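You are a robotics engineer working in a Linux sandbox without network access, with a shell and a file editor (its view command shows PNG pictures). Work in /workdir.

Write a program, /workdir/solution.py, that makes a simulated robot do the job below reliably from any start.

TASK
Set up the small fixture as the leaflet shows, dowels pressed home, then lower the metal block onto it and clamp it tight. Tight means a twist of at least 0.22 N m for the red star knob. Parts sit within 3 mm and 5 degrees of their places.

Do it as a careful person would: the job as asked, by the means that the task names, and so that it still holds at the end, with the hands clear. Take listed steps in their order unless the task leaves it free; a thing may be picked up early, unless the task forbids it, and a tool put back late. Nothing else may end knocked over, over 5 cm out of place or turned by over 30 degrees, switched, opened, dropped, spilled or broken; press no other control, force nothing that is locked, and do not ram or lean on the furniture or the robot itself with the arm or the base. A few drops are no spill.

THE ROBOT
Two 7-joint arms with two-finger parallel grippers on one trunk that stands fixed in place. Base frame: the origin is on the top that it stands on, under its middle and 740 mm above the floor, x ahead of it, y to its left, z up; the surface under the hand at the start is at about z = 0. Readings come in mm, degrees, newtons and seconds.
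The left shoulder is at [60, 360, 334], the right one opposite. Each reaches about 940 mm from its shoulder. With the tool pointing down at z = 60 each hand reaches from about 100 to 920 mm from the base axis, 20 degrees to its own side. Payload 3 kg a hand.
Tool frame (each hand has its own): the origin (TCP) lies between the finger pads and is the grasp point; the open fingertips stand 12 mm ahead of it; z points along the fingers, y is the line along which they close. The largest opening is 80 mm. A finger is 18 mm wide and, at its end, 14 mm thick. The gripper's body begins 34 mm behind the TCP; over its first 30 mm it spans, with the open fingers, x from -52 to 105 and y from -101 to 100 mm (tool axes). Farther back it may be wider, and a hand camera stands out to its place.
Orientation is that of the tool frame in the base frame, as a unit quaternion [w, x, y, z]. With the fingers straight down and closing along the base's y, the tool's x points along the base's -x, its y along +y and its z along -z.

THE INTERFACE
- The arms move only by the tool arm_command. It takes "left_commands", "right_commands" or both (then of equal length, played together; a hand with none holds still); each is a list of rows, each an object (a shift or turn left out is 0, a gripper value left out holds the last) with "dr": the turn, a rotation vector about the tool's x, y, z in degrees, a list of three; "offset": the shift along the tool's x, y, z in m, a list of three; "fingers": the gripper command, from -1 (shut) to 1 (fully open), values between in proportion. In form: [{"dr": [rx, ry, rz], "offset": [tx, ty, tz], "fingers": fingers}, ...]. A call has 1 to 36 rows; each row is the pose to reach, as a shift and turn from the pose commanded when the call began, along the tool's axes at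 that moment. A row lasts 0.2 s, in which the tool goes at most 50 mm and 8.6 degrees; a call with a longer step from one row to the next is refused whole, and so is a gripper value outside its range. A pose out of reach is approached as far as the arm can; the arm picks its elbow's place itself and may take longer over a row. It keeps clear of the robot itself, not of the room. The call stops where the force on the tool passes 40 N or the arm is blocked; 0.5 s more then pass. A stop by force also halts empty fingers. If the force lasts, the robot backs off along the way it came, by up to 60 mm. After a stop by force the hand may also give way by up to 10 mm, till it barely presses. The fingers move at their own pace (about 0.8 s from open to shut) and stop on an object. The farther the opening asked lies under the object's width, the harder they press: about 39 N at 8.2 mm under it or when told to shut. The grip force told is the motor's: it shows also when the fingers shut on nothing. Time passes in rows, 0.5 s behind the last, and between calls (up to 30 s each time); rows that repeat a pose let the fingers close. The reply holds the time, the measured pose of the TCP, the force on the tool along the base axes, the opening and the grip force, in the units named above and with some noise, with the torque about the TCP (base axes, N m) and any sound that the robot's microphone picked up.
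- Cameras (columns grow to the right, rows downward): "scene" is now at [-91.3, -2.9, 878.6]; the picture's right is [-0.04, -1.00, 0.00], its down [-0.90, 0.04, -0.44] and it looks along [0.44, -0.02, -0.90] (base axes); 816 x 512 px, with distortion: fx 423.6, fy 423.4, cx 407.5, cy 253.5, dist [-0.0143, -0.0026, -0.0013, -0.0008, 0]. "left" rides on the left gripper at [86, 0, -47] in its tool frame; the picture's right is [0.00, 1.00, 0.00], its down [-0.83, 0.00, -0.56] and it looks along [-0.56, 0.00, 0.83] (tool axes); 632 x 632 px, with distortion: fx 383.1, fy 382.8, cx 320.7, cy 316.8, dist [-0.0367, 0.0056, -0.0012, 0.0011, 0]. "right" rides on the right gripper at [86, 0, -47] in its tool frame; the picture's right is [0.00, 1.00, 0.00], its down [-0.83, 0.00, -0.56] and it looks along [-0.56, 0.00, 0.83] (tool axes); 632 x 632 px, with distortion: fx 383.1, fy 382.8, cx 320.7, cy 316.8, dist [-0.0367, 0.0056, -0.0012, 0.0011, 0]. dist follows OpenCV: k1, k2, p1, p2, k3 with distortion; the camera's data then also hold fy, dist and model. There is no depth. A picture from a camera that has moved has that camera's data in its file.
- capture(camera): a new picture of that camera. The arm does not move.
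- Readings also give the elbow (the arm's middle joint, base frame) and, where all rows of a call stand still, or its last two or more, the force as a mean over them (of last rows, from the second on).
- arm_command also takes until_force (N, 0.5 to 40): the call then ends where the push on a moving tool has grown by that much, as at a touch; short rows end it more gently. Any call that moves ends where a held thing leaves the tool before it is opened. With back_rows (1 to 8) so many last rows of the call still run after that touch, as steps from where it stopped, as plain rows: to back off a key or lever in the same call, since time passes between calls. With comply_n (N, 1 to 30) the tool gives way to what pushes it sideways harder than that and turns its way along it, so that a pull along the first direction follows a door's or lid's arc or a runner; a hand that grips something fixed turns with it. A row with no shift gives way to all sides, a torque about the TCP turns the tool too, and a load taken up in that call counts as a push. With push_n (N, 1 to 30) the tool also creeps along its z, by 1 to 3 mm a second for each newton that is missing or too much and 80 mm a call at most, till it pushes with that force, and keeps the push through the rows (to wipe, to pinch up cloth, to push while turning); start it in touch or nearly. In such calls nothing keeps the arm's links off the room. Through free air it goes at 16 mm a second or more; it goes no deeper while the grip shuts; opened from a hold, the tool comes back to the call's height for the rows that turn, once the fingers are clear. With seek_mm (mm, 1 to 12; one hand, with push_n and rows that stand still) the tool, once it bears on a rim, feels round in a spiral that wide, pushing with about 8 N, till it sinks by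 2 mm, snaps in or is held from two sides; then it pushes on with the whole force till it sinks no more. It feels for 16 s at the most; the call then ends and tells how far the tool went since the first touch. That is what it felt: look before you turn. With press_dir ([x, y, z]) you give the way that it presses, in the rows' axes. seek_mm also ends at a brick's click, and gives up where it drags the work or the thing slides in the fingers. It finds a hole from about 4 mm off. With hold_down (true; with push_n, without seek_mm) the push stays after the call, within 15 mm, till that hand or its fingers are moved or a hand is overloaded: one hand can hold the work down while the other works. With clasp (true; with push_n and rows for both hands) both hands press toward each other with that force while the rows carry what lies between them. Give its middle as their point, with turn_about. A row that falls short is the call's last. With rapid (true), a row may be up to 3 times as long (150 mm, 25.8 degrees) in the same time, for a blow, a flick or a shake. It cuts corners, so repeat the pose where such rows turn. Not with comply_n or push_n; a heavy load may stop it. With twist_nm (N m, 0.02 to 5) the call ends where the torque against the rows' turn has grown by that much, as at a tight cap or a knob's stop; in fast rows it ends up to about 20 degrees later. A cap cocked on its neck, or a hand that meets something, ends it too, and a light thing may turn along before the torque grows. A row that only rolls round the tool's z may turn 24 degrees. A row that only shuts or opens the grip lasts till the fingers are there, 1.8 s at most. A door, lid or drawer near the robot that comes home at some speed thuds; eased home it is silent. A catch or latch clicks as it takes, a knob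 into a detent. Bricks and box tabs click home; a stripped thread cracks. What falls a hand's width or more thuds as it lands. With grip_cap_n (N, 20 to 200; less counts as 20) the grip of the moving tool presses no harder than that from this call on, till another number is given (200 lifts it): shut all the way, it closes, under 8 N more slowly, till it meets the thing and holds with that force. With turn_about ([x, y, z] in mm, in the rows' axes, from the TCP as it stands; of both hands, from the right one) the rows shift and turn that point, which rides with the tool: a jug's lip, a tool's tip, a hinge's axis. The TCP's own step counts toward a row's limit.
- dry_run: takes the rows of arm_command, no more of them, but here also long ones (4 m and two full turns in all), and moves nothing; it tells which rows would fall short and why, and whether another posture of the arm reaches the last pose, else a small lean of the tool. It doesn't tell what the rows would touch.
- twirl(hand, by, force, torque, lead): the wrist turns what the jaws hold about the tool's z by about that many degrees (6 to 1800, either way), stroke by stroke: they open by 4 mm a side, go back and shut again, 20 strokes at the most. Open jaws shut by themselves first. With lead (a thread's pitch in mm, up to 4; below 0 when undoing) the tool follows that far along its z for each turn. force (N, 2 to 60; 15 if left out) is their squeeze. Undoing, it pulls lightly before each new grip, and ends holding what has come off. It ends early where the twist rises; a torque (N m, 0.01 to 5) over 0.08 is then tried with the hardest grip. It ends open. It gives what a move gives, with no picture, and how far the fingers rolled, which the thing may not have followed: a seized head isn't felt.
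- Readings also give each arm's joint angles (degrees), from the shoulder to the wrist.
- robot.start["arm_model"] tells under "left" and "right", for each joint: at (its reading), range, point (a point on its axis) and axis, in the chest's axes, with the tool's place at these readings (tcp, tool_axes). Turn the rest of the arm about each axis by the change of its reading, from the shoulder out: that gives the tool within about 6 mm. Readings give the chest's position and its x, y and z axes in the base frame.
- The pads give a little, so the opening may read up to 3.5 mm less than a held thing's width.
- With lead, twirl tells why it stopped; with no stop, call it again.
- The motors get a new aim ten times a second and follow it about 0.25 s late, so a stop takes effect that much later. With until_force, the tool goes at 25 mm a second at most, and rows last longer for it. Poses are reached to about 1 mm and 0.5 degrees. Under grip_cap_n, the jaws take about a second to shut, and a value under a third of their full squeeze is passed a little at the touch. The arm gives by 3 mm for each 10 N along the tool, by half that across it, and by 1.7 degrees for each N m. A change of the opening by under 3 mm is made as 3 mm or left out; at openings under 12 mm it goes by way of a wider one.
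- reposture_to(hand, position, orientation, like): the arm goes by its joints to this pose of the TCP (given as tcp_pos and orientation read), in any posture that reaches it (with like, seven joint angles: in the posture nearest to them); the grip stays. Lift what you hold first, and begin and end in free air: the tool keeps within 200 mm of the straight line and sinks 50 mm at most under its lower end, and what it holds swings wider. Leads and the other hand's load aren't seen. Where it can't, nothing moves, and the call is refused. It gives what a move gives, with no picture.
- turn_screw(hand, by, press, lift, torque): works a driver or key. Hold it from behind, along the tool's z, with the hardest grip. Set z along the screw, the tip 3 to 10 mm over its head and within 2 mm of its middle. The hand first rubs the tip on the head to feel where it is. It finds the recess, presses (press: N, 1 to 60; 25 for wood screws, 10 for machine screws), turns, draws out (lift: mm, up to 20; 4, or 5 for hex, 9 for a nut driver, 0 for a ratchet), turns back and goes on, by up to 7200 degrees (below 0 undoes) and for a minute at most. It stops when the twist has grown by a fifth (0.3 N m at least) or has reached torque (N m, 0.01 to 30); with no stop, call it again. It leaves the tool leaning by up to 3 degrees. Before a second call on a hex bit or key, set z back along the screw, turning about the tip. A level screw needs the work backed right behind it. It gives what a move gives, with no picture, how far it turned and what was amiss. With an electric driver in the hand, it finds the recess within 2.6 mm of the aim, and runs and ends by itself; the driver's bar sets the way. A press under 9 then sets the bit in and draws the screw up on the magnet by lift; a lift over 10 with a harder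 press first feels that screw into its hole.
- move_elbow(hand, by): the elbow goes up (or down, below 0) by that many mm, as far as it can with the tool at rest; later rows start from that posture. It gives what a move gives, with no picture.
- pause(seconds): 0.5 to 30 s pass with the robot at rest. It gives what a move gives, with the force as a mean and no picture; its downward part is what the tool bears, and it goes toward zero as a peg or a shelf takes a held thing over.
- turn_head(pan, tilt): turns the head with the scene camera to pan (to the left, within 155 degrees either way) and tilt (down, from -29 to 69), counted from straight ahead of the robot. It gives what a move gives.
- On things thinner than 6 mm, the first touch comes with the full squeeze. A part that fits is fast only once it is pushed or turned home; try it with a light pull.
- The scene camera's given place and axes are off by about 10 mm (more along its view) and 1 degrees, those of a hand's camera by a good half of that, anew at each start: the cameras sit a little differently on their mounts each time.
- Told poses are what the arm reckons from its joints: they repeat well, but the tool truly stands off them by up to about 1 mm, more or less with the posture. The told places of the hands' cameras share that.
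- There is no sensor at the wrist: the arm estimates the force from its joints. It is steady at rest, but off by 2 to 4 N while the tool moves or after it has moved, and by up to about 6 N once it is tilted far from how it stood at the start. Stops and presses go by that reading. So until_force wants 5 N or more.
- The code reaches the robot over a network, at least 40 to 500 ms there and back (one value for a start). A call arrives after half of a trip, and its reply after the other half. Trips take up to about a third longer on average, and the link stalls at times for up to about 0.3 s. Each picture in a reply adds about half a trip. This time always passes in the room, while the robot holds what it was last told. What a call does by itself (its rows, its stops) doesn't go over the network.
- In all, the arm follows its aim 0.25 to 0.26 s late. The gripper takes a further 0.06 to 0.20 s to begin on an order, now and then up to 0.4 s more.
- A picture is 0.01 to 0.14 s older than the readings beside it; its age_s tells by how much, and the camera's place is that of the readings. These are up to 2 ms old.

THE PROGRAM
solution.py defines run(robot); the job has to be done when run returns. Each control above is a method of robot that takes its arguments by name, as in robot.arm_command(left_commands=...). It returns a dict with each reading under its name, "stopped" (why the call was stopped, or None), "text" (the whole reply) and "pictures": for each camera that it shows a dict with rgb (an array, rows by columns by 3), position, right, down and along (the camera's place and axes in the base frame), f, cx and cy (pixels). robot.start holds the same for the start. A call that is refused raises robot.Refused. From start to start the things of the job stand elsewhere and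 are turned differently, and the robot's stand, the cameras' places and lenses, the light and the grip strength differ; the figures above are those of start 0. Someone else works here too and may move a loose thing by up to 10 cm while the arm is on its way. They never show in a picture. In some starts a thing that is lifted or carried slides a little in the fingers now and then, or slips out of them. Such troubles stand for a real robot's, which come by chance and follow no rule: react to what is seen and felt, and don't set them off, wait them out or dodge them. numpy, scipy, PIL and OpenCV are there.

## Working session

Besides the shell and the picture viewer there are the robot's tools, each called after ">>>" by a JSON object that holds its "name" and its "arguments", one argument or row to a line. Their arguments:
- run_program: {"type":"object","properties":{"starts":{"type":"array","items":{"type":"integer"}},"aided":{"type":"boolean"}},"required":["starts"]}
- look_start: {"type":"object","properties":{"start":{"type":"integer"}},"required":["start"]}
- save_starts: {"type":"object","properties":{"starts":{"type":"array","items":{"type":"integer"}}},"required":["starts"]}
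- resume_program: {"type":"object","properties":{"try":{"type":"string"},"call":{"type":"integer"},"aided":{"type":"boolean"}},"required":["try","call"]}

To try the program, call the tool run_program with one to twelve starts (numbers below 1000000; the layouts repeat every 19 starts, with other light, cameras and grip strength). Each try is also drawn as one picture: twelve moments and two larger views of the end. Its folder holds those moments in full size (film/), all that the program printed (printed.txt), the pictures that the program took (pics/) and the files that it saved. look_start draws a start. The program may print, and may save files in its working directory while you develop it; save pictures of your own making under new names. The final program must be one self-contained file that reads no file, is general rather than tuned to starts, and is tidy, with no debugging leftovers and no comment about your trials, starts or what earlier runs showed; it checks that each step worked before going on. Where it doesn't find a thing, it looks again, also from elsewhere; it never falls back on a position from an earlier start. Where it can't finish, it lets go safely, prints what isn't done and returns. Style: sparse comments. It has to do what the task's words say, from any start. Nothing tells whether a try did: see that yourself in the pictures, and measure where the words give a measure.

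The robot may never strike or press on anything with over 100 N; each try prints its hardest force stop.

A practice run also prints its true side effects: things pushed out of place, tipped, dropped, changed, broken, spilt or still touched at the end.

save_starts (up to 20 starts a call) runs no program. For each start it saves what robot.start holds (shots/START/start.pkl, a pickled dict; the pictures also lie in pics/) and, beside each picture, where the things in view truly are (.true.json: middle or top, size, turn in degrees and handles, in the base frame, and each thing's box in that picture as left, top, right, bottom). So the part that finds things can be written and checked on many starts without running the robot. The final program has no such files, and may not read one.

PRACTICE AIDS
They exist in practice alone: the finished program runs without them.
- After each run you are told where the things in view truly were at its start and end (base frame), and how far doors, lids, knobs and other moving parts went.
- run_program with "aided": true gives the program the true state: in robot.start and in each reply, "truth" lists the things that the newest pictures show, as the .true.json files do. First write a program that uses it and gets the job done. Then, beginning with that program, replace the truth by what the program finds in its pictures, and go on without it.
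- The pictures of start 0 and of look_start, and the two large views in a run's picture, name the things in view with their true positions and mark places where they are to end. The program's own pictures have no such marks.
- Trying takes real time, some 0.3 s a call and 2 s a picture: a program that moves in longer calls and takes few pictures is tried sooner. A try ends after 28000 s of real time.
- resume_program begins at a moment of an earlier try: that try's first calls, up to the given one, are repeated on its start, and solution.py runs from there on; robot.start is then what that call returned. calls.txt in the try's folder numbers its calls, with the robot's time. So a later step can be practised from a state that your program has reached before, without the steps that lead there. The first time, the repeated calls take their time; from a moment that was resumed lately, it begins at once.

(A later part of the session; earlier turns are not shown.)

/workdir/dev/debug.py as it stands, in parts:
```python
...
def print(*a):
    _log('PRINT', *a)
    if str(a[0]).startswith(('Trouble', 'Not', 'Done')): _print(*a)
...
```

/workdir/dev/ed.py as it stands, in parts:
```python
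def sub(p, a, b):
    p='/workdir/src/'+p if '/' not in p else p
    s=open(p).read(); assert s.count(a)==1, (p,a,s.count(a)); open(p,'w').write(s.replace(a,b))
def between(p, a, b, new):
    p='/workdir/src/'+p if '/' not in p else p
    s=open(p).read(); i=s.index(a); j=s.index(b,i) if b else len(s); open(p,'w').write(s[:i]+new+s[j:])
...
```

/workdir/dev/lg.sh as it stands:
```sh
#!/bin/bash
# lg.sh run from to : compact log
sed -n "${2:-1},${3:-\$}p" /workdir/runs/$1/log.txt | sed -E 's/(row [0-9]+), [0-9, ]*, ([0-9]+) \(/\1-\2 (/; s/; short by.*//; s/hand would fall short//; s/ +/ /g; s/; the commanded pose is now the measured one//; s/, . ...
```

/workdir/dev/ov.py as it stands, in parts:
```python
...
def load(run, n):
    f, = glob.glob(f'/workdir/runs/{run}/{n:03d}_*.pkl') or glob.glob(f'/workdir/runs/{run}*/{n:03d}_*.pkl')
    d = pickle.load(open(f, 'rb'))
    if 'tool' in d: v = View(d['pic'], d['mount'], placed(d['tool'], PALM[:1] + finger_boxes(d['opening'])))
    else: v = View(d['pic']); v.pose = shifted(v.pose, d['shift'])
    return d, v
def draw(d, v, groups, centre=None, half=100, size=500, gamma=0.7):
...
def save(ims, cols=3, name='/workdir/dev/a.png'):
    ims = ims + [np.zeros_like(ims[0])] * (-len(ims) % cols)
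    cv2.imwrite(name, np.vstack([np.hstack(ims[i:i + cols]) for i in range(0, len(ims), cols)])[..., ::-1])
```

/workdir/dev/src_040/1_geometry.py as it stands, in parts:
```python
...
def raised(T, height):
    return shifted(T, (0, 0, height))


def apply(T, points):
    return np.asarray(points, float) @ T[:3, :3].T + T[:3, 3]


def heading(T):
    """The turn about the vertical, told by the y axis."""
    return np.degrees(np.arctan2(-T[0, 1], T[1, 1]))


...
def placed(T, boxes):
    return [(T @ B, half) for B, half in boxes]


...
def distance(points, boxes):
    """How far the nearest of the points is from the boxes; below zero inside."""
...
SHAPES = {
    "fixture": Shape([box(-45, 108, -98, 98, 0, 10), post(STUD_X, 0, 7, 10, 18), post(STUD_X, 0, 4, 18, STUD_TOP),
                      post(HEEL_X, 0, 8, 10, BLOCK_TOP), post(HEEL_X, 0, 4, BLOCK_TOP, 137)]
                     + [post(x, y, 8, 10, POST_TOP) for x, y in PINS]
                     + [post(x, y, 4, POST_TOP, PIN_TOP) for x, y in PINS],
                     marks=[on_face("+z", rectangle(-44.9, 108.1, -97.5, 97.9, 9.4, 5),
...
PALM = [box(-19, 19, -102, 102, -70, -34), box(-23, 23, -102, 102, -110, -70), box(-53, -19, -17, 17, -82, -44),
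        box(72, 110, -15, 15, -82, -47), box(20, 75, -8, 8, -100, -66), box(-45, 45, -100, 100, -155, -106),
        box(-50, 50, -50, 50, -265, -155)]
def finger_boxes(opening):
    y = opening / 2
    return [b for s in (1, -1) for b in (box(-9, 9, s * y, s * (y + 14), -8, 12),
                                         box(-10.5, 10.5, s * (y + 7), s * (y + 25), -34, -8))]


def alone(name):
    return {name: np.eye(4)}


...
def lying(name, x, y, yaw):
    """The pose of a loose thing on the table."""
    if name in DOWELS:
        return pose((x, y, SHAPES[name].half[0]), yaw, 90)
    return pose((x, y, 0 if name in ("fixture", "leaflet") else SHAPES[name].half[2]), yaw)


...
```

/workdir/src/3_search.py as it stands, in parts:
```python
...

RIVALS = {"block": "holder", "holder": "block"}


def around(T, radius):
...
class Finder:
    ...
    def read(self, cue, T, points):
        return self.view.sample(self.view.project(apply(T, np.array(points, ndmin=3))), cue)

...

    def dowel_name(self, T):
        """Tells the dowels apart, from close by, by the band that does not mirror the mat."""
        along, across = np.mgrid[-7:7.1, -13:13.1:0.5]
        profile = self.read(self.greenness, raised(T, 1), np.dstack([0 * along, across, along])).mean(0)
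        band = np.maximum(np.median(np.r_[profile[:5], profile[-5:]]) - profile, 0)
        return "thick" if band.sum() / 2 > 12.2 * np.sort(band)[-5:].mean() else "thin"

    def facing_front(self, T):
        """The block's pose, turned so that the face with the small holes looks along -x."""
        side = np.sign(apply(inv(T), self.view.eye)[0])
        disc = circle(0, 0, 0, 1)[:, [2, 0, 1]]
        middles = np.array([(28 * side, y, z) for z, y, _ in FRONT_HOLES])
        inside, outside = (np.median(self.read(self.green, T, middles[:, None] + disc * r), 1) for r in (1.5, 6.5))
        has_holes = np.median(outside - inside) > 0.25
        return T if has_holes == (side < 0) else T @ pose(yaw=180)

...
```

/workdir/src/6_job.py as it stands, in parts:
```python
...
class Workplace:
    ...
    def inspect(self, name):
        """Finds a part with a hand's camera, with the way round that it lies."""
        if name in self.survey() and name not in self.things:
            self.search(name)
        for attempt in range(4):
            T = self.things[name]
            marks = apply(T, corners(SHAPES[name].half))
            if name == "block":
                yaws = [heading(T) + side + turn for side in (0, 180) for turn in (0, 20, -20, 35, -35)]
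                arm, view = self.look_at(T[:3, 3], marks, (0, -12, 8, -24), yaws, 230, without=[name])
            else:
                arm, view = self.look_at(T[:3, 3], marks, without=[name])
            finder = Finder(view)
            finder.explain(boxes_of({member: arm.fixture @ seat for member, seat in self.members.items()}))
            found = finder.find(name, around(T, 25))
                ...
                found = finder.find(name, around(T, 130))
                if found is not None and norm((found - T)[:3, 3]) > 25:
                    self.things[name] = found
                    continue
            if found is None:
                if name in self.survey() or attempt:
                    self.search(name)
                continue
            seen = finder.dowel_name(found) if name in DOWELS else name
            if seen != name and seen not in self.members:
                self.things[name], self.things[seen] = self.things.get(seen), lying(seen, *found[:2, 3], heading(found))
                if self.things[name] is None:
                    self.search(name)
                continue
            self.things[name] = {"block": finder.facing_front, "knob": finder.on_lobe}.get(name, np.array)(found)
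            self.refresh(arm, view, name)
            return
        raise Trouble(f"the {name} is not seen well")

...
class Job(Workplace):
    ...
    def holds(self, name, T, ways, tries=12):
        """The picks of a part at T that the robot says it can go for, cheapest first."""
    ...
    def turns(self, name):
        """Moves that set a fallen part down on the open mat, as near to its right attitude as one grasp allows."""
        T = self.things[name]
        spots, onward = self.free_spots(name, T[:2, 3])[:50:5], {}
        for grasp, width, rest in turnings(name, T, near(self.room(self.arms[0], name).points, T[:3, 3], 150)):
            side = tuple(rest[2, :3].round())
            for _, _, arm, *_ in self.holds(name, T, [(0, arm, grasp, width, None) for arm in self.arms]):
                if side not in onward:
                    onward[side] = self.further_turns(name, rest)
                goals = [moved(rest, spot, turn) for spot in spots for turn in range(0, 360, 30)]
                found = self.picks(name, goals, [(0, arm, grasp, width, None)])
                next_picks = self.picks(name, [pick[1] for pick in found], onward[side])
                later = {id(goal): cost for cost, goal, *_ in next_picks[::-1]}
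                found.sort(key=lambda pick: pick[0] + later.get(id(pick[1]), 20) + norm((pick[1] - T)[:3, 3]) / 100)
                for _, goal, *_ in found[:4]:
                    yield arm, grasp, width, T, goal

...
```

```bash
cd /workdir; W=150 dev/lg.sh 041_start65 | grep -v "repost" | head -150; cd dev; python3 - <<'E'
from ov import *
import glob
for f in sorted(glob.glob('/workdir/runs/041_start65/*.pkl')):
    d=pickle.load(open(f,'rb')); print(f[-22:], {k:T[:2,3].round().tolist() for k,T in d['things'].items() if k in('thin','thick','leaflet')})
E
```

```text
#2 t354 r [ 441.1 -555.9 374. ] f [ 1.1 1.5 -0.6] o 66.1 q [-56 -24 26 134 10 69 -47] 
#3 t356 r [ 428.6 -618.3 399.2] f [ 0.9 1.7 -1.2] o 66.1 q [-60 -21 22 129 8 70 -42] 
pic 001 scene #6
= ['thin']
> mount thin
> bring thin
> inspect thin
pic 002 scene #7
= ['thin']
#10 t368 l [430.1 304.9 133. ] f [-1.4 -2.1 1.5] o 80.1 q [-13 8 19 140 1 62 6] 
pic 003 left #11
#13 t374 l [428.6 617.5 399.4] f [-2.3 -0.7 -0.6] o 80.1 q [-31 -19 -4 129 -1 70 -34] 
pic 004 scene #14
= ['thin']
> search thin
#16 t377 r [ 428.6 -618.3 399.9] f [-0.4 1.5 0.2] o 80.1 q [-35 -19 0 129 0 70 -35] 
#18 t382 r [ 353.3 -330.3 294.7] f [-0.8 2.7 -1.3] o 80.1 q [-20 -25 23 146 8 88 -4] 
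pic 005 right #19
#21 t387 r [ 429. -619.1 397.7] f [ 0. 0.9 -0.8] o 80.1 q [-34 -19 -1 129 0 70 -35] 
#24 t391 l [352. 330.6 294.7] f [-2.8 -1.6 -0.1] o 80.1 q [-17 -24 20 146 8 88 -3] 
pic 006 left #25 ([624.0, 181.0, 8.0], -46.0, 99)
#28 t398 l [595. 242.7 118.3] f [-3. 0. 1.1] o 80.1 q [-18 21 26 132 90 26 42] 
pic 007 left #29 ([624.0, 181.0, 8.0], -46.0, 99)
#31 t407 l [427.9 617. 400.9] f [-0.4 -1.2 -0.8] o 80.1 q [-32 -20 -3 130 -1 70 -34] 
#32 t408 l [427.9 617.2 399.8] f [ 0.4 -0.7 -0.7] o 80.1 q [-32 -19 -3 129 -1 71 -34] 
#35 t417 r [393. 41.4 196.3] f [ 0.3 1.2 -2.7] o 80.1 q [ 4 21 43 118 5 65 44] 
#36 t419 r [388.8 120.9 133.8] f [-1.4 0.4 -1.9] o 80.1 q [ 15 38 39 104 0 64 51] 
pic 008 right #37 ([624.0, 181.0, 8.0], -46.0, 99)
#39 t428 r [ 456.9 -523.3 371.4] f [ 0.7 1.7 -0.5] o 80.1 q [-30 -20 7 133 1 71 -23] 
#40 t430 r [ 428.6 -618. 400.3] f [-0.8 2.9 -0.5] o 80.1 q [-36 -20 0 129 0 70 -35] 
#43 t438 l [591.3 241.3 119.2] f [-2.6 1.7 1.5] o 80.1 q [-18 20 27 133 90 26 43] 
#44 t439 l [590.3 239.6 120.7] f [-3.3 1.5 0.5] o 80.1 q [-18 20 27 133 91 26 42] 
pic 009 left #45 ([624.0, 181.0, 8.0], -46.0, 99)
PRINT Trouble: the thin is not seen well
> recover thin
#46 t440 pause r [ 428.7 -617.9 400.3] f [-0.7 2.8 -0.5] o 80.1 q [-36 -20 0 129 0 70 -35] {'seconds': 0.5} 
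#47 t443 l [590. 240. 180.8] f [-3.2 0.2 -0.9] o 80.1 q [-18 10 27 136 83 30 54] 
#48 t444 pause r [ 428.7 -617.9 400.3] f [-0.8 2.8 -0.5] o 80.1 q [-36 -19 0 129 0 70 -35] {'seconds': 0.5} 
> mount thin
> set_right thin
> locate thin
#50 t452 l [429.7 617.7 399.8] f [-1.7 -0.4 -0.2] o 80.1 q [-34 -19 -1 129 0 70 -35] 
pic 010 scene #51 ([624.0, 181.0, 8.0], -46.0, 99)
= ['thick']
> hunt thin [349.8 116.9 8. ] list
#54 t462 r [334.1 -19.1 205.1] f [-1. 1.2 -3. ] o 80.1 q [ -5 -13 58 148 16 41 39] 
#55 t464 r [313.5 116.4 149. ] f [0.4 0.9 0.1] o 80.1 q [ 10 24 52 128 -29 41 82] 
pic 011 right #56 ([624.0, 181.0, 8.0], -46.0, 99)
#59 t471 r [377.6 93.6 149.7] f [-0.9 1.6 -1.2] o 80.1 q [-12 44 70 123 -54 54 -50] 
pic 012 right #60 ([624.0, 181.0, 8.0], -46.0, 99)
#62 t473 move_e r [377.7 93.6 149.8] f [-0.9 1.5 0.1] o 80.1 q [ 16 21 38 126 -21 39 -71] {'by': 400} right hand out of reach, approached as far as th
#64 t477 r [384. 129.4 149.7] f [-0.6 0.8 0. ] o 80.1 q [ 11 30 47 118 -31 45 -122] 
pic 013 right #65 ([624.0, 181.0, 8.0], -46.0, 99)
PRINT best False <[352.9 114.2 6. ] y-7.4> [-100. 0. -0.] q 0.46
PRINT best True <[349.2 116.7 9.9] y153.2> [-99.9 4.3 -0. ] q 0.41
= (<[352.9 114.2 6. ] y-7.4>, 0.45867768595041325)
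> hunt thin [197. 378.1 10. ] list
#68 t487 r [256.2 356. 140.2] f [0.1 1.5 0.5] o 80.1 q [ 35 65 57 75 -43 64 -69] 
pic 014 right #69 ([624.0, 181.0, 8.0], -46.0, 99)
= (None, 0)
= <[352.9 114.2 6. ] y-7.4>
> bring thin
> inspect thin
#70 t490 move_e r [256.2 356. 140.2] f [0.1 1.5 0.5] o 80.1 q [ 35 65 57 75 -43 64 -69] {'by': 400} right hand out of reach, approached as far as the 
#72 t498 r [ 478.2 -258.5 318.1] f [-0.2 0.3 0. ] o 80.1 q [-99 46 119 141 -41 67 -10] 
#73 t503 r [ 429.7 -618.4 399.4] f [-1.2 2.6 -0.7] o 80.1 q [-135 51 120 125 -42 88 1] 
#74 t504 move_e r [ 430. -618.1 399.4] f [-0.1 1.5 -0.1] o 80.1 q [-163 28 135 128 -20 74 -18] {'by': 400} right hand out of reach, approached as far 
pic 015 scene #82 ([624.0, 181.0, 8.0], -46.0, 99)
= ['thick']
#85 t524 r [391. 33.9 193.4] f [-0.4 1.4 -1.9] o 80.1 q [ 3 20 43 119 6 65 43] 
#86 t526 r [388.9 113.9 132.6] f [-0.8 2.1 -1.1] o 80.1 q [ 14 38 39 106 0 63 50] 
pic 016 right #87 ([624.0, 181.0, 8.0], -46.0, 99)
#89 t535 r [ 458.4 -524.4 371.2] f [ 0.2 2.1 -1. ] o 80.1 q [-30 -20 7 133 1 71 -23] 
#90 t537 r [ 429.3 -618.5 399.9] f [ 0.7 1.4 -0.7] o 80.1 q [-35 -19 0 129 0 71 -35] 
#93 t545 l [590.4 239.5 120.3] f [-2.5 0.5 0.4] o 80.1 q [-19 20 29 133 90 25 42] 
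#94 t546 l [590.3 239.9 120.4] f [-2.3 0.7 0.3] o 80.1 q [-20 20 29 133 90 26 42] 
pic 017 left #95 ([624.0, 181.0, 8.0], -46.0, 99)
#97 t555 l [430.9 618.8 400.7] f [-1.6 -0.4 -0.1] o 80.1 q [-34 -19 0 129 0 70 -35] 
#98 t556 l [428.3 617. 400.3] f [-1.1 0.1 1.4] o 80.1 q [-34 -20 -1 129 0 70 -35] 
#101 t565 r [393. 34.9 189.7] f [-0.8 0.6 -1.7] o 80.1 q [ 3 22 43 118 5 65 44] 
#102 t567 r [385.5 117. 134.2] f [-1.2 1.1 -1.8] o 80.1 q [ 14 38 39 106 0 63 51] 
pic 018 right #103 ([624.0, 181.0, 8.0], -46.0, 99)
#105 t576 r [ 456.7 -524.1 369.2] f [-1.5 1.8 -0.3] o 80.1 q [-32 -20 9 133 2 71 -24] 
#106 t578 r [ 428.4 -618.7 400.6] f [ 0.5 0.8 -0.8] o 80.1 q [-35 -20 0 129 0 70 -35] 
#109 t586 l [592.3 241. 119.4] f [-3.1 2.2 0.4] o 80.1 q [-20 21 29 133 89 25 43] 
#110 t587 l [590.7 240.3 120. ] f [-3.3 1.4 -0.1] o 80.1 q [-20 21 30 133 90 26 42] 
pic 019 left #111 ([624.0, 181.0, 8.0], -46.0, 99)
PRINT Trouble: the thin is not seen well
> recover thin
#112 t588 pause r [ 428.5 -618.5 400.6] f [ 0.3 0.9 -0.8] o 80.1 q [-35 -20 0 129 0 70 -35] {'seconds': 0.5} 
#113 t591 l [590.3 240. 180.4] f [-3. 0.9 -1.1] o 80.1 q [-20 11 30 136 83 30 54] 
#114 t592 pause r [ 428.5 -618.5 400.6] f [ 0.4 1. -0.8] o 80.1 q [-35 -20 0 129 0 70 -35] {'seconds': 0.5} 
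> mount thin
> set_right thin
> locate thin
#116 t600 l [427.1 616.7 400.4] f [-3.1 -1.4 -0.9] o 80.1 q [-36 -20 1 130 0 70 -35] 
pic 020 scene #117 ([624.0, 181.0, 8.0], -46.0, 99)
= ['thick']
> hunt thin [350.1 116.9 8. ] list
#120 t609 r [335.7 -18.5 206.7] f [ 0. 0.8 -1.3] o 80.1 q [ -7 -13 59 147 17 41 38] 
#121 t612 r [314.4 117.1 149.8] f [0.7 1.4 0.4] o 80.1 q [ 8 25 53 128 -31 41 83] 
pic 021 right #122 ([624.0, 181.0, 8.0], -46.0, 99)
#125 t619 r [378.4 93.2 149.7] f [-0.1 1.5 -1.7] o 80.1 q [-13 45 71 123 -55 55 -49] 
pic 022 right #126 ([624.0, 181.0, 8.0], -46.0, 99)
#128 t621 move_e r [378.4 93.3 149.8] f [ 0.1 1.7 -0.3] o 80.1 q [ 34 18 21 126 -10 37 -78] {'by': 400} right hand out of reach, approached as far as 
#130 t625 r [384.3 129. 148.9] f [ 0.5 0.9 -1.4] o 80.1 q [ 28 24 29 119 -18 41 -132] 
pic 023 right #131 ([624.0, 181.0, 8.0], -46.0, 99)
PRINT best False <[349.7 116.1 9.6] y150.6> [-99.9 2.1 3.3] q 0.53
PRINT best True <[348.1 117.6 8.8] y148.7> [-99.9 1.8 -4.2] q 0.41
= (<[349.7 116.1 9.6] y150.6>, 0.5289256198347108)
= <[349.7 116.1 9.6] y150.6>
> carry_off thin takewhile
> pick right thin <[349.7 116.1 9.6] y150.6>
#134 t637 r [384.2 129. 148.8] f [ 0.4 0.9 -1.5] o 28.0 q [ 28 24 29 119 -18 41 -132] 
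#136 t643 r [363.4 120.1 101.3] f [-1.2 2.1 -0.5] o 28.0 q [ 53 34 5 103 0 66 6] 
#137 t647 r [352.4 114.2 68.8] f [ 0.4 0.9 -1.7] o 28.0 q [ 46 31 5 118 45 48 44] 
pic 024 right #138 ([624.0, 181.0, 8.0], -46.0, 99)
fit thin [ 1.2 -0.5 -0. ] [ 1.3 -0. -0. ] q 0.62 at [350.9 115.6 9.5]
#139 t650 r [353.7 113.1 46.7] f [-0.2 2.2 -3.1] o 28.0 q [ 46 34 5 117 46 46 44] {'until_force': 10} stopped in row 4 (right hand): TOUCH
PRINT Trouble: the fingers met something beside the thin
> recover thin
#140 t651 pause r [354. 113.1 47.2] f [-0.1 1.8 -2.9] o 28.0 q [ 46 34 5 117 46 46 44] {'seconds': 0.5} 
#141 t652 pause r [353.9 113.1 47.2] f [-0.2 1.8 -2.9] o 28.0 q [ 46 34 5 117 46 46 44] {'seconds': 0.5} 
#142 t654 r [353.9 113.2 107. ] f [-0.2 2.4 -2.1] o 28.0 q [ 46 26 5 119 43 51 48] 
> mount thin
> set_right thin
> locate thin
#144 t662 r [ 466.2 -502. 354.1] f [ 0.4 1.6 -2.2] o 28.0 q [ 13 -20 -29 133 -11 72 -4] 
#145 t664 r [ 428.2 -618.6 399.9] f [ 0.9 1.8 -1.6] o 28.0 q [ 10 -26 -39 129 -17 73 -21] 
pic 025 scene #149 ([624.0, 181.0, 8.0], -46.0, 99)
= ['thick']
> hunt thin [349.7 116.1 9.6] list
#151 t671 r [ 429.2 -618.3 400.1] f [ 0.2 1.3 -1.9] o 80.1 q [-34 -19 0 129 0 70 -35] 
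#153 t679 r [334.5 -19.9 206.3] f [ 0.8 0.4 -1.5] o 80.1 q [ -4 -13 57 147 16 41 39] 
#154 t682 r [313. 116.3 151.4] f [ 0.2 1.8 -0.1] o 80.1 q [ 10 23 52 128 -29 40 82] 
pic 026 right #155 ([624.0, 181.0, 8.0], -46.0, 99)
#158 t689 r [377.7 92.8 150.7] f [ 0.6 1.5 -2. ] o 80.1 q [-13 44 71 123 -54 54 -50] 
pic 027 right #159 ([624.0, 181.0, 8.0], -46.0, 99)
#161 t691 move_e r [377.9 92.8 150.5] f [ 0.3 2. -1.5] o 80.1 q [ 15 21 40 126 -21 40 -71] {'by': 400} right hand out of reach, approached as far as t
#163 t695 r [384.1 128.2 150.8] f [ 1.1 1.1 -1.7] o 80.1 q [ 11 30 47 118 -30 45 -123] 
pic 028 right #164 ([624.0, 181.0, 8.0], -46.0, 99)
PRINT best False <[350. 116.1 10.6] y149.1> [-98.8 6.3 13.9] q 0.57
PRINT best True <[348.1 120.1 14.4] y44.5> [-12.8 0.7 99.2] q 0.35
= (<[350. 116.1 10.6] y149.1>, 0.5679012345679012)
= <[350. 116.1 10.6] y149.1>
> carry_off thin takewhile
> pick right thin <[350. 116.1 10.6] y149.1>
#167 t706 r [384.2 128.2 150.8] f [ 1.1 1.1 -1.7] o 27.7 q [ 11 30 47 118 -30 45 -123] 
#169 t710 r [351.5 115.4 70.6] f [0.4 2. 0. ] o 27.7 q [ 50 36 21 114 -66 66 -33] 
pic 029 right #170 ([624.0, 181.0, 8.0], -46.0, 99)
art65/001_s_survey.pkl {'leaflet': [536.0, -44.0], 'thick': [353.0, 122.0], 'thin': [393.0, 306.0]}
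art65/002_s_survey.pkl {'leaflet': [536.0, -44.0], 'thick': [353.0, 122.0], 'thin': [393.0, 306.0]}
rt65/003_l_inspect.pkl {'leaflet': [536.0, -44.0], 'thick': [353.0, 122.0], 'thin': [393.0, 306.0]}
art65/004_s_survey.pkl {'leaflet': [536.0, -44.0], 'thick': [353.0, 122.0], 'thin': [393.0, 306.0]}
art65/005_r_search.pkl {'leaflet': [536.0, -44.0], 'thick': [353.0, 122.0]}
art65/006_l_search.pkl {'leaflet': [536.0, -44.0], 'thick': [353.0, 122.0]}
rt65/007_l_inspect.pkl {'leaflet': [536.0, -44.0], 'thick': [353.0, 122.0], 'thin': [628.0, 184.0]}
rt65/008_r_inspect.pkl {'leaflet': [536.0, -44.0], 'thick': [624.0, 182.0], 'thin': [353.0, 122.0]}
rt65/009_l_inspect.pkl {'leaflet': [536.0, -44.0], 'thick': [350.0, 117.0], 'thin': [624.0, 182.0]}
art65/010_s_survey.pkl {'leaflet': [536.0, -44.0], 'thick': [624.0, 182.0], 'thin': [350.0, 117.0]}
start65/011_r_hunt.pkl {'leaflet': [536.0, -44.0], 'thick': [624.0, 182.0], 'thin': [350.0, 117.0]}
start65/012_r_hunt.pkl {'leaflet': [536.0, -44.0], 'thick': [624.0, 182.0], 'thin': [350.0, 117.0]}
start65/013_r_hunt.pkl {'leaflet': [536.0, -44.0], 'thick': [624.0, 182.0], 'thin': [350.0, 117.0]}
start65/014_r_hunt.pkl {'leaflet': [536.0, -44.0], 'thick': [624.0, 182.0], 'thin': [197.0, 378.0]}
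art65/015_s_survey.pkl {'leaflet': [536.0, -44.0], 'thick': [624.0, 182.0], 'thin': [353.0, 114.0]}
rt65/016_r_inspect.pkl {'leaflet': [536.0, -44.0], 'thick': [624.0, 182.0], 'thin': [353.0, 114.0]}
rt65/017_l_inspect.pkl {'leaflet': [536.0, -44.0], 'thick': [350.0, 117.0], 'thin': [624.0, 182.0]}
rt65/018_r_inspect.pkl {'leaflet': [536.0, -44.0], 'thick': [624.0, 182.0], 'thin': [350.0, 117.0]}
rt65/019_l_inspect.pkl {'leaflet': [536.0, -44.0], 'thick': [350.0, 117.0], 'thin': [624.0, 182.0]}
art65/020_s_survey.pkl {'leaflet': [536.0, -44.0], 'thick': [624.0, 182.0], 'thin': [350.0, 117.0]}
start65/021_r_hunt.pkl {'leaflet': [536.0, -44.0], 'thick': [624.0, 182.0], 'thin': [350.0, 117.0]}
start65/022_r_hunt.pkl {'leaflet': [536.0, -44.0], 'thick': [624.0, 182.0], 'thin': [350.0, 117.0]}
start65/023_r_hunt.pkl {'leaflet': [536.0, -44.0], 'thick': [624.0, 182.0], 'thin': [350.0, 117.0]}
start65/024_r_pick.pkl {'leaflet': [536.0, -44.0], 'thick': [624.0, 182.0], 'thin': [350.0, 116.0]}
art65/025_s_survey.pkl {'leaflet': [536.0, -44.0], 'thick': [624.0, 182.0], 'thin': [350.0, 116.0]}
start65/026_r_hunt.pkl {'leaflet': [536.0, -44.0], 'thick': [624.0, 182.0], 'thin': [350.0, 116.0]}
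start65/027_r_hunt.pkl {'leaflet': [536.0, -44.0], 'thick': [624.0, 182.0], 'thin': [350.0, 116.0]}
start65/028_r_hunt.pkl {'leaflet': [536.0, -44.0], 'thick': [624.0, 182.0], 'thin': [350.0, 116.0]}
start65/029_r_pick.pkl {'leaflet': [536.0, -44.0], 'thick': [624.0, 182.0], 'thin': [350.0, 116.0]}
start65/030_r_pick.pkl {'leaflet': [536.0, -44.0], 'thick': [624.0, 182.0], 'thin': [350.0, 116.0]}
art65/031_s_survey.pkl {'leaflet': [536.0, -44.0], 'thick': [624.0, 182.0], 'thin': [350.0, 116.0]}
start65/032_r_hunt.pkl {'leaflet': [536.0, -44.0], 'thick': [624.0, 182.0], 'thin': [350.0, 116.0]}
start65/033_r_hunt.pkl {'leaflet': [536.0, -44.0], 'thick': [624.0, 182.0], 'thin': [350.0, 116.0]}
start65/034_r_hunt.pkl {'leaflet': [536.0, -44.0], 'thick': [624.0, 182.0], 'thin': [350.0, 116.0]}
art65/035_s_survey.pkl {'leaflet': [536.0, -44.0], 'thick': [624.0, 182.0], 'thin': [354.0, 119.0]}
rt65/036_r_inspect.pkl {'leaflet': [536.0, -44.0], 'thick': [624.0, 182.0], 'thin': [354.0, 119.0]}
rt65/037_l_inspect.pkl {'leaflet': [536.0, -44.0], 'thick': [352.0, 120.0], 'thin': [624.0, 182.0]}
rt65/038_r_inspect.pkl {'leaflet': [536.0, -44.0], 'thick': [624.0, 182.0], 'thin': [352.0, 120.0]}
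rt65/039_l_inspect.pkl {'leaflet': [536.0, -44.0], 'thick': [352.0, 120.0], 'thin': [624.0, 182.0]}
art65/040_s_survey.pkl {'leaflet': [536.0, -44.0], 'thick': [624.0, 182.0], 'thin': [352.0, 120.0]}
start65/041_r_hunt.pkl {'leaflet': [536.0, -44.0], 'thick': [624.0, 182.0], 'thin': [352.0, 120.0]}
start65/042_r_hunt.pkl {'leaflet': [536.0, -44.0], 'thick': [624.0, 182.0], 'thin': [352.0, 120.0]}
start65/043_r_hunt.pkl {'leaflet': [536.0, -44.0], 'thick': [624.0, 182.0], 'thin': [352.0, 120.0]}
start65/044_r_pick.pkl {'leaflet': [536.0, -44.0], 'thick': [624.0, 182.0], 'thin': [352.0, 120.0]}
art65/045_s_survey.pkl {'leaflet': [536.0, -44.0], 'thick': [624.0, 182.0], 'thin': [352.0, 120.0]}
start65/046_r_hunt.pkl {'leaflet': [536.0, -44.0], 'thick': [624.0, 182.0], 'thin': [352.0, 120.0]}
start65/047_r_hunt.pkl {'leaflet': [536.0, -44.0], 'thick': [624.0, 182.0], 'thin': [352.0, 120.0]}
start65/048_r_hunt.pkl {'leaflet': [536.0, -44.0], 'thick': [624.0, 182.0], 'thin': [352.0, 120.0]}
start65/049_r_pick.pkl {'leaflet': [536.0, -44.0], 'thick': [624.0, 182.0], 'thin': [352.0, 120.0]}
```

```bash
cd /workdir; grep -B6 "met something" runs/041_start65/log.txt | cut -c1-210; cd dev; python3 - <<'E'
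from ov import *
ims=[]
for n in (24,44,49):
    d,v=load('041_start65',n); T=d['tool']; print(T.round(2), d['opening'], list(d['members']))
    things={**d['things'],**{m:d['fixture']@s for m,s in d['members'].items()}}
    for dz in (0,-22,-50):
        P=raised(T,dz)
        print(dz,{k:round(distance(apply(U,SHAPES[k].points),placed(P,PALM+finger_boxes(d['opening']))),1) for k,U in things.items() if k in('plate','fixture','holder')})
    ims.append(draw(d,v,[(alone('holder'),d['things']['holder'],(255,0,0))],None,316,430))
    print(d['things']['holder'][:3,3],[t for t in d['truth'] if 'holder' in t['name']])
save(ims)
E
```

```text
     #134 t637 arm_co r [384.2 129.  148.8] f [ 0.4  0.9 -1.5] o 28.0 q [  28   24   29  119  -18   41 -132]  
     #136 t643 arm_co r [363.4 120.1 101.3] f [-1.2  2.1 -0.5] o 28.0 q [ 53  34   5 103   0  66   6]  
     #137 t647 arm_co r [352.4 114.2  68.8] f [ 0.4  0.9 -1.7] o 28.0 q [ 46  31   5 118  45  48  44]  
     pic 024 right #138 ([624.0, 181.0, 8.0], -46.0, 99)
     fit thin [ 1.2 -0.5 -0. ] [ 1.3 -0.  -0. ] q 0.62 at [350.9 115.6   9.5]
     #139 t650 arm_co r [353.7 113.1  46.7] f [-0.2  2.2 -3.1] o 28.0 q [ 46  34   5 117  46  46  44] {'until_force': 10} stopped in row 4 (right hand): TOUCH
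 PRINT Trouble: the fingers met something beside the thin
--
     #259 t906 arm_co r [386.2 132.8 149.4] f [-0.9  2.4 -0.7] o 28.0 q [  26   25   32  118  -19   42 -131]  
     #261 t912 arm_co r [367.3 123.  103.1] f [-0.2  2.3 -0.5] o 28.0 q [ 52  34   6 103  -3  66   4]  
     #262 t916 arm_co r [354.1 117.9  69.9] f [-0.3  1.  -1.3] o 28.0 q [ 45  32   7 117  45  47  45]  
     pic 044 right #263 ([624.0, 181.0, 8.0], -46.0, 99)
     fit thin [ 0.7 -0.9 -0. ] [-0.3  0.   0. ] q 0.60 at [352.6 118.7  10. ]
     #264 t918 arm_co r [356.6 117.3  47.6] f [-1.2  2.8 -0.4] o 28.0 q [ 44  35   7 116  45  46  44] {'until_force': 10} stopped in row 4 (right hand): TOUCH
 PRINT Trouble: the fingers met something beside the thin
--
     #293 t977 arm_co r [386.4 131.5 151. ] f [-1.5  1.2 -0.3] o 28.3 q [  50   21    7  118   -4   40 -141]  
     #295 t984 arm_co r [366.5 122.9 101.7] f [-0.8  2.  -1.9] o 28.3 q [ 71  35 -16 102  12  67  -2]  
     #296 t988 arm_co r [353.9 118.6  69.2] f [ 0.2  3.8 -0.5] o 28.3 q [ 66  33 -16 116  56  56  38]  
     pic 049 right #297 ([624.0, 181.0, 8.0], -46.0, 99)
     fit thin [ 1.  -1.1 -0. ] [ 0.7 -0.  -0. ] q 0.54 at [352.9 118.7   9.3]
     #298 t990 arm_co r [355.7 117.7  47. ] f [-0.6  1.3 -3.3] o 28.3 q [ 65  36 -15 114  58  55  38] {'until_force': 10} stopped in row 4 (right hand): TOUCH
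 PRINT Trouble: the fingers met something beside the thin
[[ -0.72   0.49  -0.5  352.4 ]
 [  0.4    0.87   0.28 114.2 ]
 [  0.57   0.    -0.82  68.8 ]
 [  0.     0.     0.     1.  ]] 28.0 ['fixture', 'plate']
0 {'fixture': np.float64(22.1), 'holder': np.float64(47.7), 'plate': np.float64(17.7)}
-22 {'fixture': np.float64(5.5), 'holder': np.float64(33.0), 'plate': np.float64(-2.9)}
-50 {'fixture': np.float64(-8.6), 'holder': np.float64(12.4), 'plate': np.float64(-16.4)}
[416.91 171.67   7.86] [{'name': 'dowel holder', 'centre': [415.0, 170.0, 8.0], 'size': [110.0, 44.0, 16.0], 'yaw': -90.0, 'tilt': 0, 'foot_top_z': [0.0, 16.0]}]
[[ -0.71   0.5   -0.49 354.1 ]
 [  0.41   0.86   0.29 117.9 ]
 [  0.57   0.    -0.82  69.9 ]
 [  0.     0.     0.     1.  ]] 28.0 ['fixture', 'plate']
0 {'fixture': np.float64(23.8), 'holder': np.float64(47.4), 'plate': np.float64(18.5)}
-22 {'fixture': np.float64(5.8), 'holder': np.float64(31.7), 'plate': np.float64(-2.2)}
-50 {'fixture': np.float64(-7.9), 'holder': np.float64(11.1), 'plate': np.float64(-15.5)}
[416.91 171.67   7.86] [{'name': 'dowel holder', 'centre': [415.0, 170.0, 8.0], 'size': [110.0, 44.0, 16.0], 'yaw': -90.0, 'tilt': 0, 'foot_top_z': [0.0, 16.0]}]
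[[ -0.71   0.49  -0.5  353.9 ]
 [  0.4    0.87   0.28 118.6 ]
 [  0.57   0.    -0.82  69.2 ]
 [  0.     0.     0.     1.  ]] 28.3 ['fixture', 'plate']
0 {'fixture': np.float64(26.1), 'holder': np.float64(47.1), 'plate': np.float64(17.9)}
-22 {'fixture': np.float64(6.4), 'holder': np.float64(31.8), 'plate': np.float64(-2.6)}
-50 {'fixture': np.float64(-7.8), 'holder': np.float64(11.2), 'plate': np.float64(-15.5)}
[416.91 171.67   7.86] [{'name': 'dowel holder', 'centre': [415.0, 170.0, 8.0], 'size': [110.0, 44.0, 16.0], 'yaw': -90.0, 'tilt': 0, 'foot_top_z': [0.0, 16.0]}]
```

View /workdir/dev/a.png

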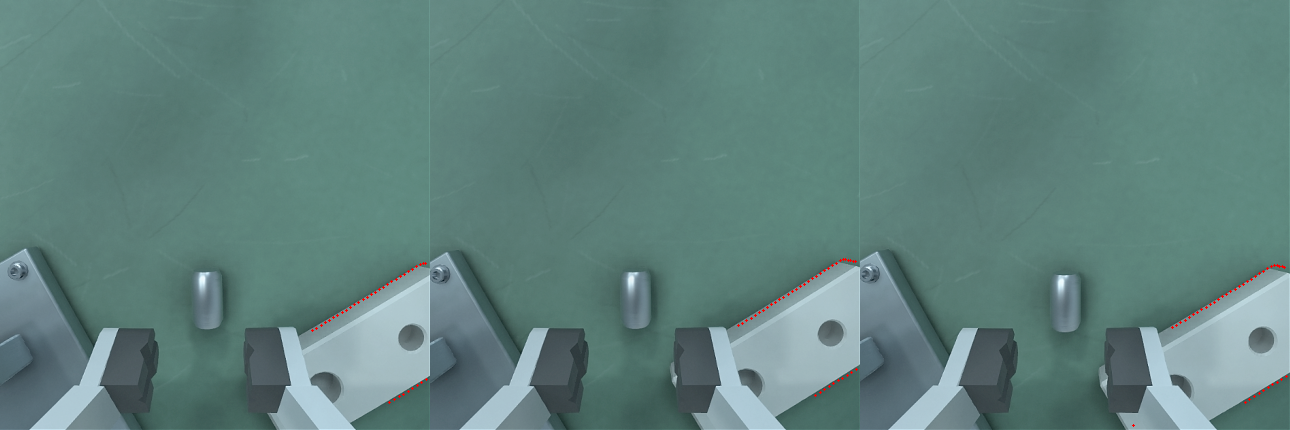

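```bash
cd /workdir && PYTHONPATH=dev python3 - <<'E'
from ed import *
sub(J,'''            for _, _, arm, *_ in self.holds(name, T, [(0, arm, grasp, width, None) for arm in self.arms]):''','''            for _, place, arm, *_ in self.holds(name, T, [(0, arm, grasp, width, None) for arm in self.arms]):''')
sub(J,'''                for _, goal, *_ in found[:4]:
                    yield arm, grasp, width, T, goal''','''                for _, goal, *_ in found[:4]:
                    yield arm, grasp, width, place, goal''')
between(S,'    def dowel_name(self, T):','    def facing_front','''    def girth(self, T):
        """How wide the band is in which a dowel does not mirror the mat. From close by, this tells the two apart."""
        along, across = np.mgrid[-7:7.1, -13:13.1:0.5]
        profile = self.read(self.greenness, raised(T, 1), np.dstack([0 * along, across, along])).mean(0)
        band = np.maximum(np.median(np.r_[profile[:5], profile[-5:]]) - profile, 1e-6)
        return band.sum() / 2 / np.sort(band)[-5:].mean()

''')
between(J,'            seen = finder.dowel_name','                if self.things[name] is None:','''            if name == "thin" and finder.girth(found) > widest:
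                widest, thick = finder.girth(found), lying("thick", *found[:2, 3], heading(found))
                self.things[name], self.things["thick"] = self.things.get("thick"), thick
''')
sub(J,'''        for attempt in range(4):
            T = self.things[name]
            marks''','''        widest = THIN_GIRTH
        for attempt in range(5):
            T = self.things[name]
            marks''')
sub(S,'''
RIVALS = {"block": "holder", "holder": "block"}
''','''RIVALS = {"block": "holder", "holder": "block"}
THIN_GIRTH = 12.2
''')
E
dev/mk.sh dev/debug.py; grep -n "def inspect" -A38 src/6_job.py
```

```text
188:    def inspect(self, name):
189-        """Finds a part with a hand's camera, with the way round that it lies."""
190-        if name in self.survey() and name not in self.things:
191-            self.search(name)
192-        widest = THIN_GIRTH
193-        for attempt in range(5):
194-            T = self.things[name]
195-            marks = apply(T, corners(SHAPES[name].half))
196-            if name == "block":
197-                yaws = [heading(T) + side + turn for side in (0, 180) for turn in (0, 20, -20, 35, -35)]
198-                arm, view = self.look_at(T[:3, 3], marks, (0, -12, 8, -24), yaws, 230, without=[name])
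199-            else:
200-                arm, view = self.look_at(T[:3, 3], marks, without=[name])
201-            finder = Finder(view)
202-            finder.explain(boxes_of({member: arm.fixture @ seat for member, seat in self.members.items()}))
203-            found = finder.find(name, around(T, 25))
204-            if found is None:
205-                finder.explain(boxes_of(self.known(arm, name, *self.members)))
206-                found = finder.find(name, around(T, 130))
207-                if found is not None and norm((found - T)[:3, 3]) > 25:
208-                    self.things[name] = found
209-                    continue
210-            if found is None:
211-                if name in self.survey() or attempt:
212-                    self.search(name)
213-                continue
214-            if name == "thin" and finder.girth(found) > widest:
215-                widest, thick = finder.girth(found), lying("thick", *found[:2, 3], heading(found))
216-                self.things[name], self.things["thick"] = self.things.get("thick"), thick
217-                if self.things[name] is None:
218-                    self.search(name)
219-                continue
220-            self.things[name] = {"block": finder.facing_front, "knob": finder.on_lobe}.get(name, np.array)(found)
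221-            self.refresh(arm, view, name)
222-            return
223-        raise Trouble(f"the {name} is not seen well")
224-
225-    def hunt(self, name, spot, seeds):
226-        """Looks at a spot from three sides for a part in any attitude. Gives a pose and the share that fits."""
```

>>> {"name": "resume_program", "arguments": {
  "try": "040_start65",
  "call": 174,
  "aided": true
}}

```text
start 65: the program ran to its end; ended at 1384 s after 463 calls; force stops 0; side effects: none; picture: runs/042_start65/film.png
truly, at the start (base frame, mm): pallet plate middle [254.0, 324.0, 9.0], turned -164.0 degrees; metal block middle [237.0, -273.0, 29.0], turned 59.0 degrees; clamp strap middle [390.0, -306.0, 6.0], turned -46.0 degrees; thin dowel middle [389.0, 305.0, 6.0], turned -118.0 degrees; thick dowel middle [349.0, 117.0, 8.0], turned 151.0 degrees; red star knob middle [496.0, -272.0, 12.0], turned 96.0 degrees; leaflet middle [631.0, -35.0, 133.0], turned -90.0 degrees; dowel holder middle [415.0, 170.0, 8.0], turned -90.0 degrees
truly, at the end (base frame, mm): pallet plate middle [325.0, -50.0, 59.0], turned -90.0 degrees; metal block middle [237.0, -273.0, 29.0], turned 59.0 degrees; clamp strap middle [390.0, -306.0, 6.0], turned -46.0 degrees; thick dowel middle [340.0, 153.0, 8.0], turned 60.0 degrees; red star knob middle [496.0, -272.0, 12.0], turned 96.0 degrees
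Trouble: the thin was not gripped well
Trouble: the thin was not gripped well
Trouble: the thin was not gripped well
Trouble: the thin was not gripped well
Trouble: the thin was not gripped well
Trouble: the thin was not gripped well
Trouble: the thin was not gripped well
Not done: pressing the thin dowel home, pressing the thick dowel home, lowering the block, laying the strap on, tightening the knob
```

```bash
cd /workdir; W=130 dev/lg.sh 042_start65 | grep -vE "repost|^#" | head -120; cd dev; python3 - <<'E'
from ov import *
import glob
for f in sorted(glob.glob('/workdir/runs/042_start65/*.pkl'))[:32]:
    d=pickle.load(open(f,'rb')); print(f[-22:], {k:T[:2,3].round().tolist() for k,T in d['things'].items() if k in('thin','thick')})
E
```

```text
pic 001 scene #6
= ['thin']
> mount thin
> bring thin
> inspect thin
pic 002 scene #7 ([624.0, 181.0, 8.0], -46.0, 99)
= ['thin']
pic 003 left #11
pic 004 scene #14
= ['thin']
> search thin
pic 005 right #19
pic 006 left #25 ([624.0, 181.0, 8.0], -46.0, 99)
pic 007 left #29 ([624.0, 181.0, 8.0], -46.0, 99)
pic 008 right #37 ([624.0, 181.0, 8.0], -46.0, 99)
<[349.7 116.9 6. ] y152.4>
> pick right thin <[349.7 116.9 6. ] y152.4>
pic 009 right #44 ([624.0, 181.0, 8.0], -46.0, 99)
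fit thin [-2.1 1.1 0. ] [-1.1 0. 0. ] q 0.46 at [347.6 118.1 6.1]
pic 010 right #48 ([624.0, 181.0, 8.0], -46.0, 99)
fit thin [ 0.1 1. -0. ] [ 1.8 -0. -0. ] q 0.66 at [347.8 119.1 6. ]
PRINT Trouble: the thin was not gripped well
> recover thin
> mount thin
> set_right thin
> locate thin
pic 011 scene #57 ([624.0, 181.0, 8.0], -46.0, 99)
= ['thick']
> hunt thin [349.7 116.9 6. ] list
pic 012 right #63 ([624.0, 181.0, 8.0], -46.0, 99)
pic 013 right #67 ([624.0, 181.0, 8.0], -46.0, 99)
pic 014 right #72 ([624.0, 181.0, 8.0], -46.0, 99)
PRINT best False <[353.5 114.6 6. ] y173.3> [-100. 0. 0.] q 0.48
PRINT best True None False q 0.00
= (<[353.5 114.6 6. ] y173.3>, 0.47950819672131145)
> hunt thin [ 182.3 -401.6 10. ] list
2  dry_run: left : row 35, 36 (row 35: the arm would meet the other arm
= (None, 0)
= <[353.5 114.6 6. ] y173.3>
> bring thin
> inspect thin
pic 015 scene #78 ([624.0, 181.0, 8.0], -46.0, 99)
= ['thick']
pic 016 right #83 ([624.0, 181.0, 8.0], -46.0, 99)
pic 017 left #91 ([624.0, 181.0, 8.0], -46.0, 99)
pic 018 right #99 ([624.0, 181.0, 8.0], -46.0, 99)
<[350.3 117.4 6. ] y152.7>
> pick right thin <[350.3 117.4 6. ] y152.7>
pic 019 right #106 ([624.0, 181.0, 8.0], -46.0, 99)
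fit thin [-2.4 1.2 0.1] [0.5 0. 0. ] q 0.38 at [347.9 118.6 6.1]
pic 020 right #110 ([624.0, 181.0, 8.0], -46.0, 99)
fit thin [ 0.9 -0.7 0.1] [ 4.4 0. -0. ] q 0.36 at [351.3 116.7 6.1]
PRINT Trouble: the thin was not gripped well
> recover thin
> mount thin
> set_right thin
> locate thin
pic 021 scene #119 ([624.0, 181.0, 8.0], -46.0, 99)
= ['thick']
> hunt thin [350.3 117.4 6. ] list
pic 022 right #125 ([624.0, 181.0, 8.0], -46.0, 99)
pic 023 right #129 ([624.0, 181.0, 8.0], -46.0, 99)
pic 024 right #133 ([624.0, 181.0, 8.0], -46.0, 99)
PRINT best False <[346.7 118.5 6. ] y164.9> [-100. 0. -0.] q 0.46
PRINT best True <[347.5 119.7 8.7] y150.8> [-99. -0.1 13.9] q 0.48
= (<[346.7 118.5 6. ] y164.9>, 0.4625)
> hunt thin [ 229.7 -411.2 10. ] list
pic 025 right #138 ([624.0, 181.0, 8.0], -46.0, 99)
pic 026 left #146
PRINT best False None False q 0.00
PRINT best True None False q 0.00
= (None, 0)
= <[346.7 118.5 6. ] y164.9>
> bring thin
> inspect thin
pic 027 scene #150
= ['thick']
pic 028 right #155
pic 029 left #163 ([624.0, 181.0, 8.0], -46.0, 99)
pic 030 right #171 ([624.0, 181.0, 8.0], -46.0, 99)
<[350.9 118. 6. ] y152.4>
> pick right thin <[350.9 118. 6. ] y152.4>
pic 031 right #178 ([624.0, 181.0, 8.0], -46.0, 99)
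fit thin [-2.5 0.9 0. ] [0.6 0. 0. ] q 0.32 at [348.4 118.9 6.1]
pic 032 right #182 ([624.0, 181.0, 8.0], -46.0, 99)
fit thin [ 0.4 0.5 -0. ] [3.7 0. 0. ] q 0.43 at [351.3 118.5 6. ]
PRINT Trouble: the thin was not gripped well
> recover thin
> mount thin
> set_right thin
> locate thin
pic 033 scene #191 ([624.0, 181.0, 8.0], -46.0, 99)
= ['thick']
> hunt thin [350.9 118. 6. ] list
pic 034 right #197 ([624.0, 181.0, 8.0], -46.0, 99)
pic 035 right #201 ([624.0, 181.0, 8.0], -46.0, 99)
pic 036 right #206 ([624.0, 181.0, 8.0], -46.0, 99)
PRINT best False <[354.9 119.3 6. ] y149.4> [-100. -0. -0.] q 0.51
PRINT best True None False q 0.00
= (<[354.9 119.3 6. ] y149.4>, 0.51440329218107)
= <[354.9 119.3 6. ] y149.4>
> bring thin
> inspect thin
pic 037 scene #210 ([624.0, 181.0, 8.0], -46.0, 99)
= ['thick']
pic 038 right #215 ([624.0, 181.0, 8.0], -46.0, 99)
pic 039 left #223 ([624.0, 181.0, 8.0], -46.0, 99)
pic 040 right #231 ([624.0, 181.0, 8.0], -46.0, 99)
<[352. 120.1 6. ] y152.3>
> pick right thin <[352. 120.1 6. ] y152.3>
pic 041 right #238 ([624.0, 181.0, 8.0], -46.0, 99)
fit thin [-1.8 1.6 0. ] [-0.6 0. -0. ] q 0.58 at [350.2 121.7 6. ]
pic 042 right #242 ([624.0, 181.0, 8.0], -46.0, 99)
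fit thin [-0.3 0.4 -0.1] [ 0.9 -0. -0. ] q 0.66 at [349.8 122. 6. ]
PRINT Trouble: the thin was not gripped well
> recover thin
> mount thin
> set_right thin
> locate thin
pic 043 scene #251 ([624.0, 181.0, 8.0], -46.0, 99)
art65/001_s_survey.pkl {'thick': [353.0, 122.0], 'thin': [393.0, 306.0]}
art65/002_s_survey.pkl {'thick': [353.0, 122.0], 'thin': [393.0, 306.0]}
rt65/003_l_inspect.pkl {'thick': [353.0, 122.0], 'thin': [393.0, 306.0]}
art65/004_s_survey.pkl {'thick': [353.0, 122.0], 'thin': [393.0, 306.0]}
art65/005_r_search.pkl {'thick': [353.0, 122.0]}
art65/006_l_search.pkl {'thick': [353.0, 122.0]}
rt65/007_l_inspect.pkl {'thick': [353.0, 122.0], 'thin': [629.0, 184.0]}
rt65/008_r_inspect.pkl {'thick': [624.0, 182.0], 'thin': [353.0, 122.0]}
start65/009_r_pick.pkl {'thick': [624.0, 182.0], 'thin': [350.0, 117.0]}
start65/010_r_pick.pkl {'thick': [624.0, 182.0], 'thin': [350.0, 117.0]}
art65/011_s_survey.pkl {'thick': [624.0, 182.0], 'thin': [350.0, 117.0]}
start65/012_r_hunt.pkl {'thick': [624.0, 182.0], 'thin': [350.0, 117.0]}
start65/013_r_hunt.pkl {'thick': [624.0, 182.0], 'thin': [350.0, 117.0]}
start65/014_r_hunt.pkl {'thick': [624.0, 182.0], 'thin': [350.0, 117.0]}
art65/015_s_survey.pkl {'thick': [624.0, 182.0], 'thin': [353.0, 115.0]}
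rt65/016_r_inspect.pkl {'thick': [624.0, 182.0], 'thin': [353.0, 115.0]}
rt65/017_l_inspect.pkl {'thick': [350.0, 117.0], 'thin': [624.0, 182.0]}
rt65/018_r_inspect.pkl {'thick': [624.0, 182.0], 'thin': [350.0, 117.0]}
start65/019_r_pick.pkl {'thick': [624.0, 182.0], 'thin': [350.0, 117.0]}
start65/020_r_pick.pkl {'thick': [624.0, 182.0], 'thin': [350.0, 117.0]}
art65/021_s_survey.pkl {'thick': [624.0, 182.0], 'thin': [350.0, 117.0]}
start65/022_r_hunt.pkl {'thick': [624.0, 182.0], 'thin': [350.0, 117.0]}
start65/023_r_hunt.pkl {'thick': [624.0, 182.0], 'thin': [350.0, 117.0]}
start65/024_r_hunt.pkl {'thick': [624.0, 182.0], 'thin': [350.0, 117.0]}
start65/025_r_hunt.pkl {'thick': [624.0, 182.0], 'thin': [230.0, -411.0]}
start65/026_l_hunt.pkl {'thick': [624.0, 182.0], 'thin': [230.0, -411.0]}
art65/027_s_survey.pkl {'thick': [624.0, 182.0], 'thin': [347.0, 118.0]}
rt65/028_r_inspect.pkl {'thick': [624.0, 182.0], 'thin': [347.0, 118.0]}
rt65/029_l_inspect.pkl {'thick': [351.0, 118.0], 'thin': [624.0, 182.0]}
rt65/030_r_inspect.pkl {'thick': [624.0, 182.0], 'thin': [351.0, 118.0]}
start65/031_r_pick.pkl {'thick': [624.0, 182.0], 'thin': [351.0, 118.0]}
start65/032_r_pick.pkl {'thick': [624.0, 182.0], 'thin': [351.0, 118.0]}
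```

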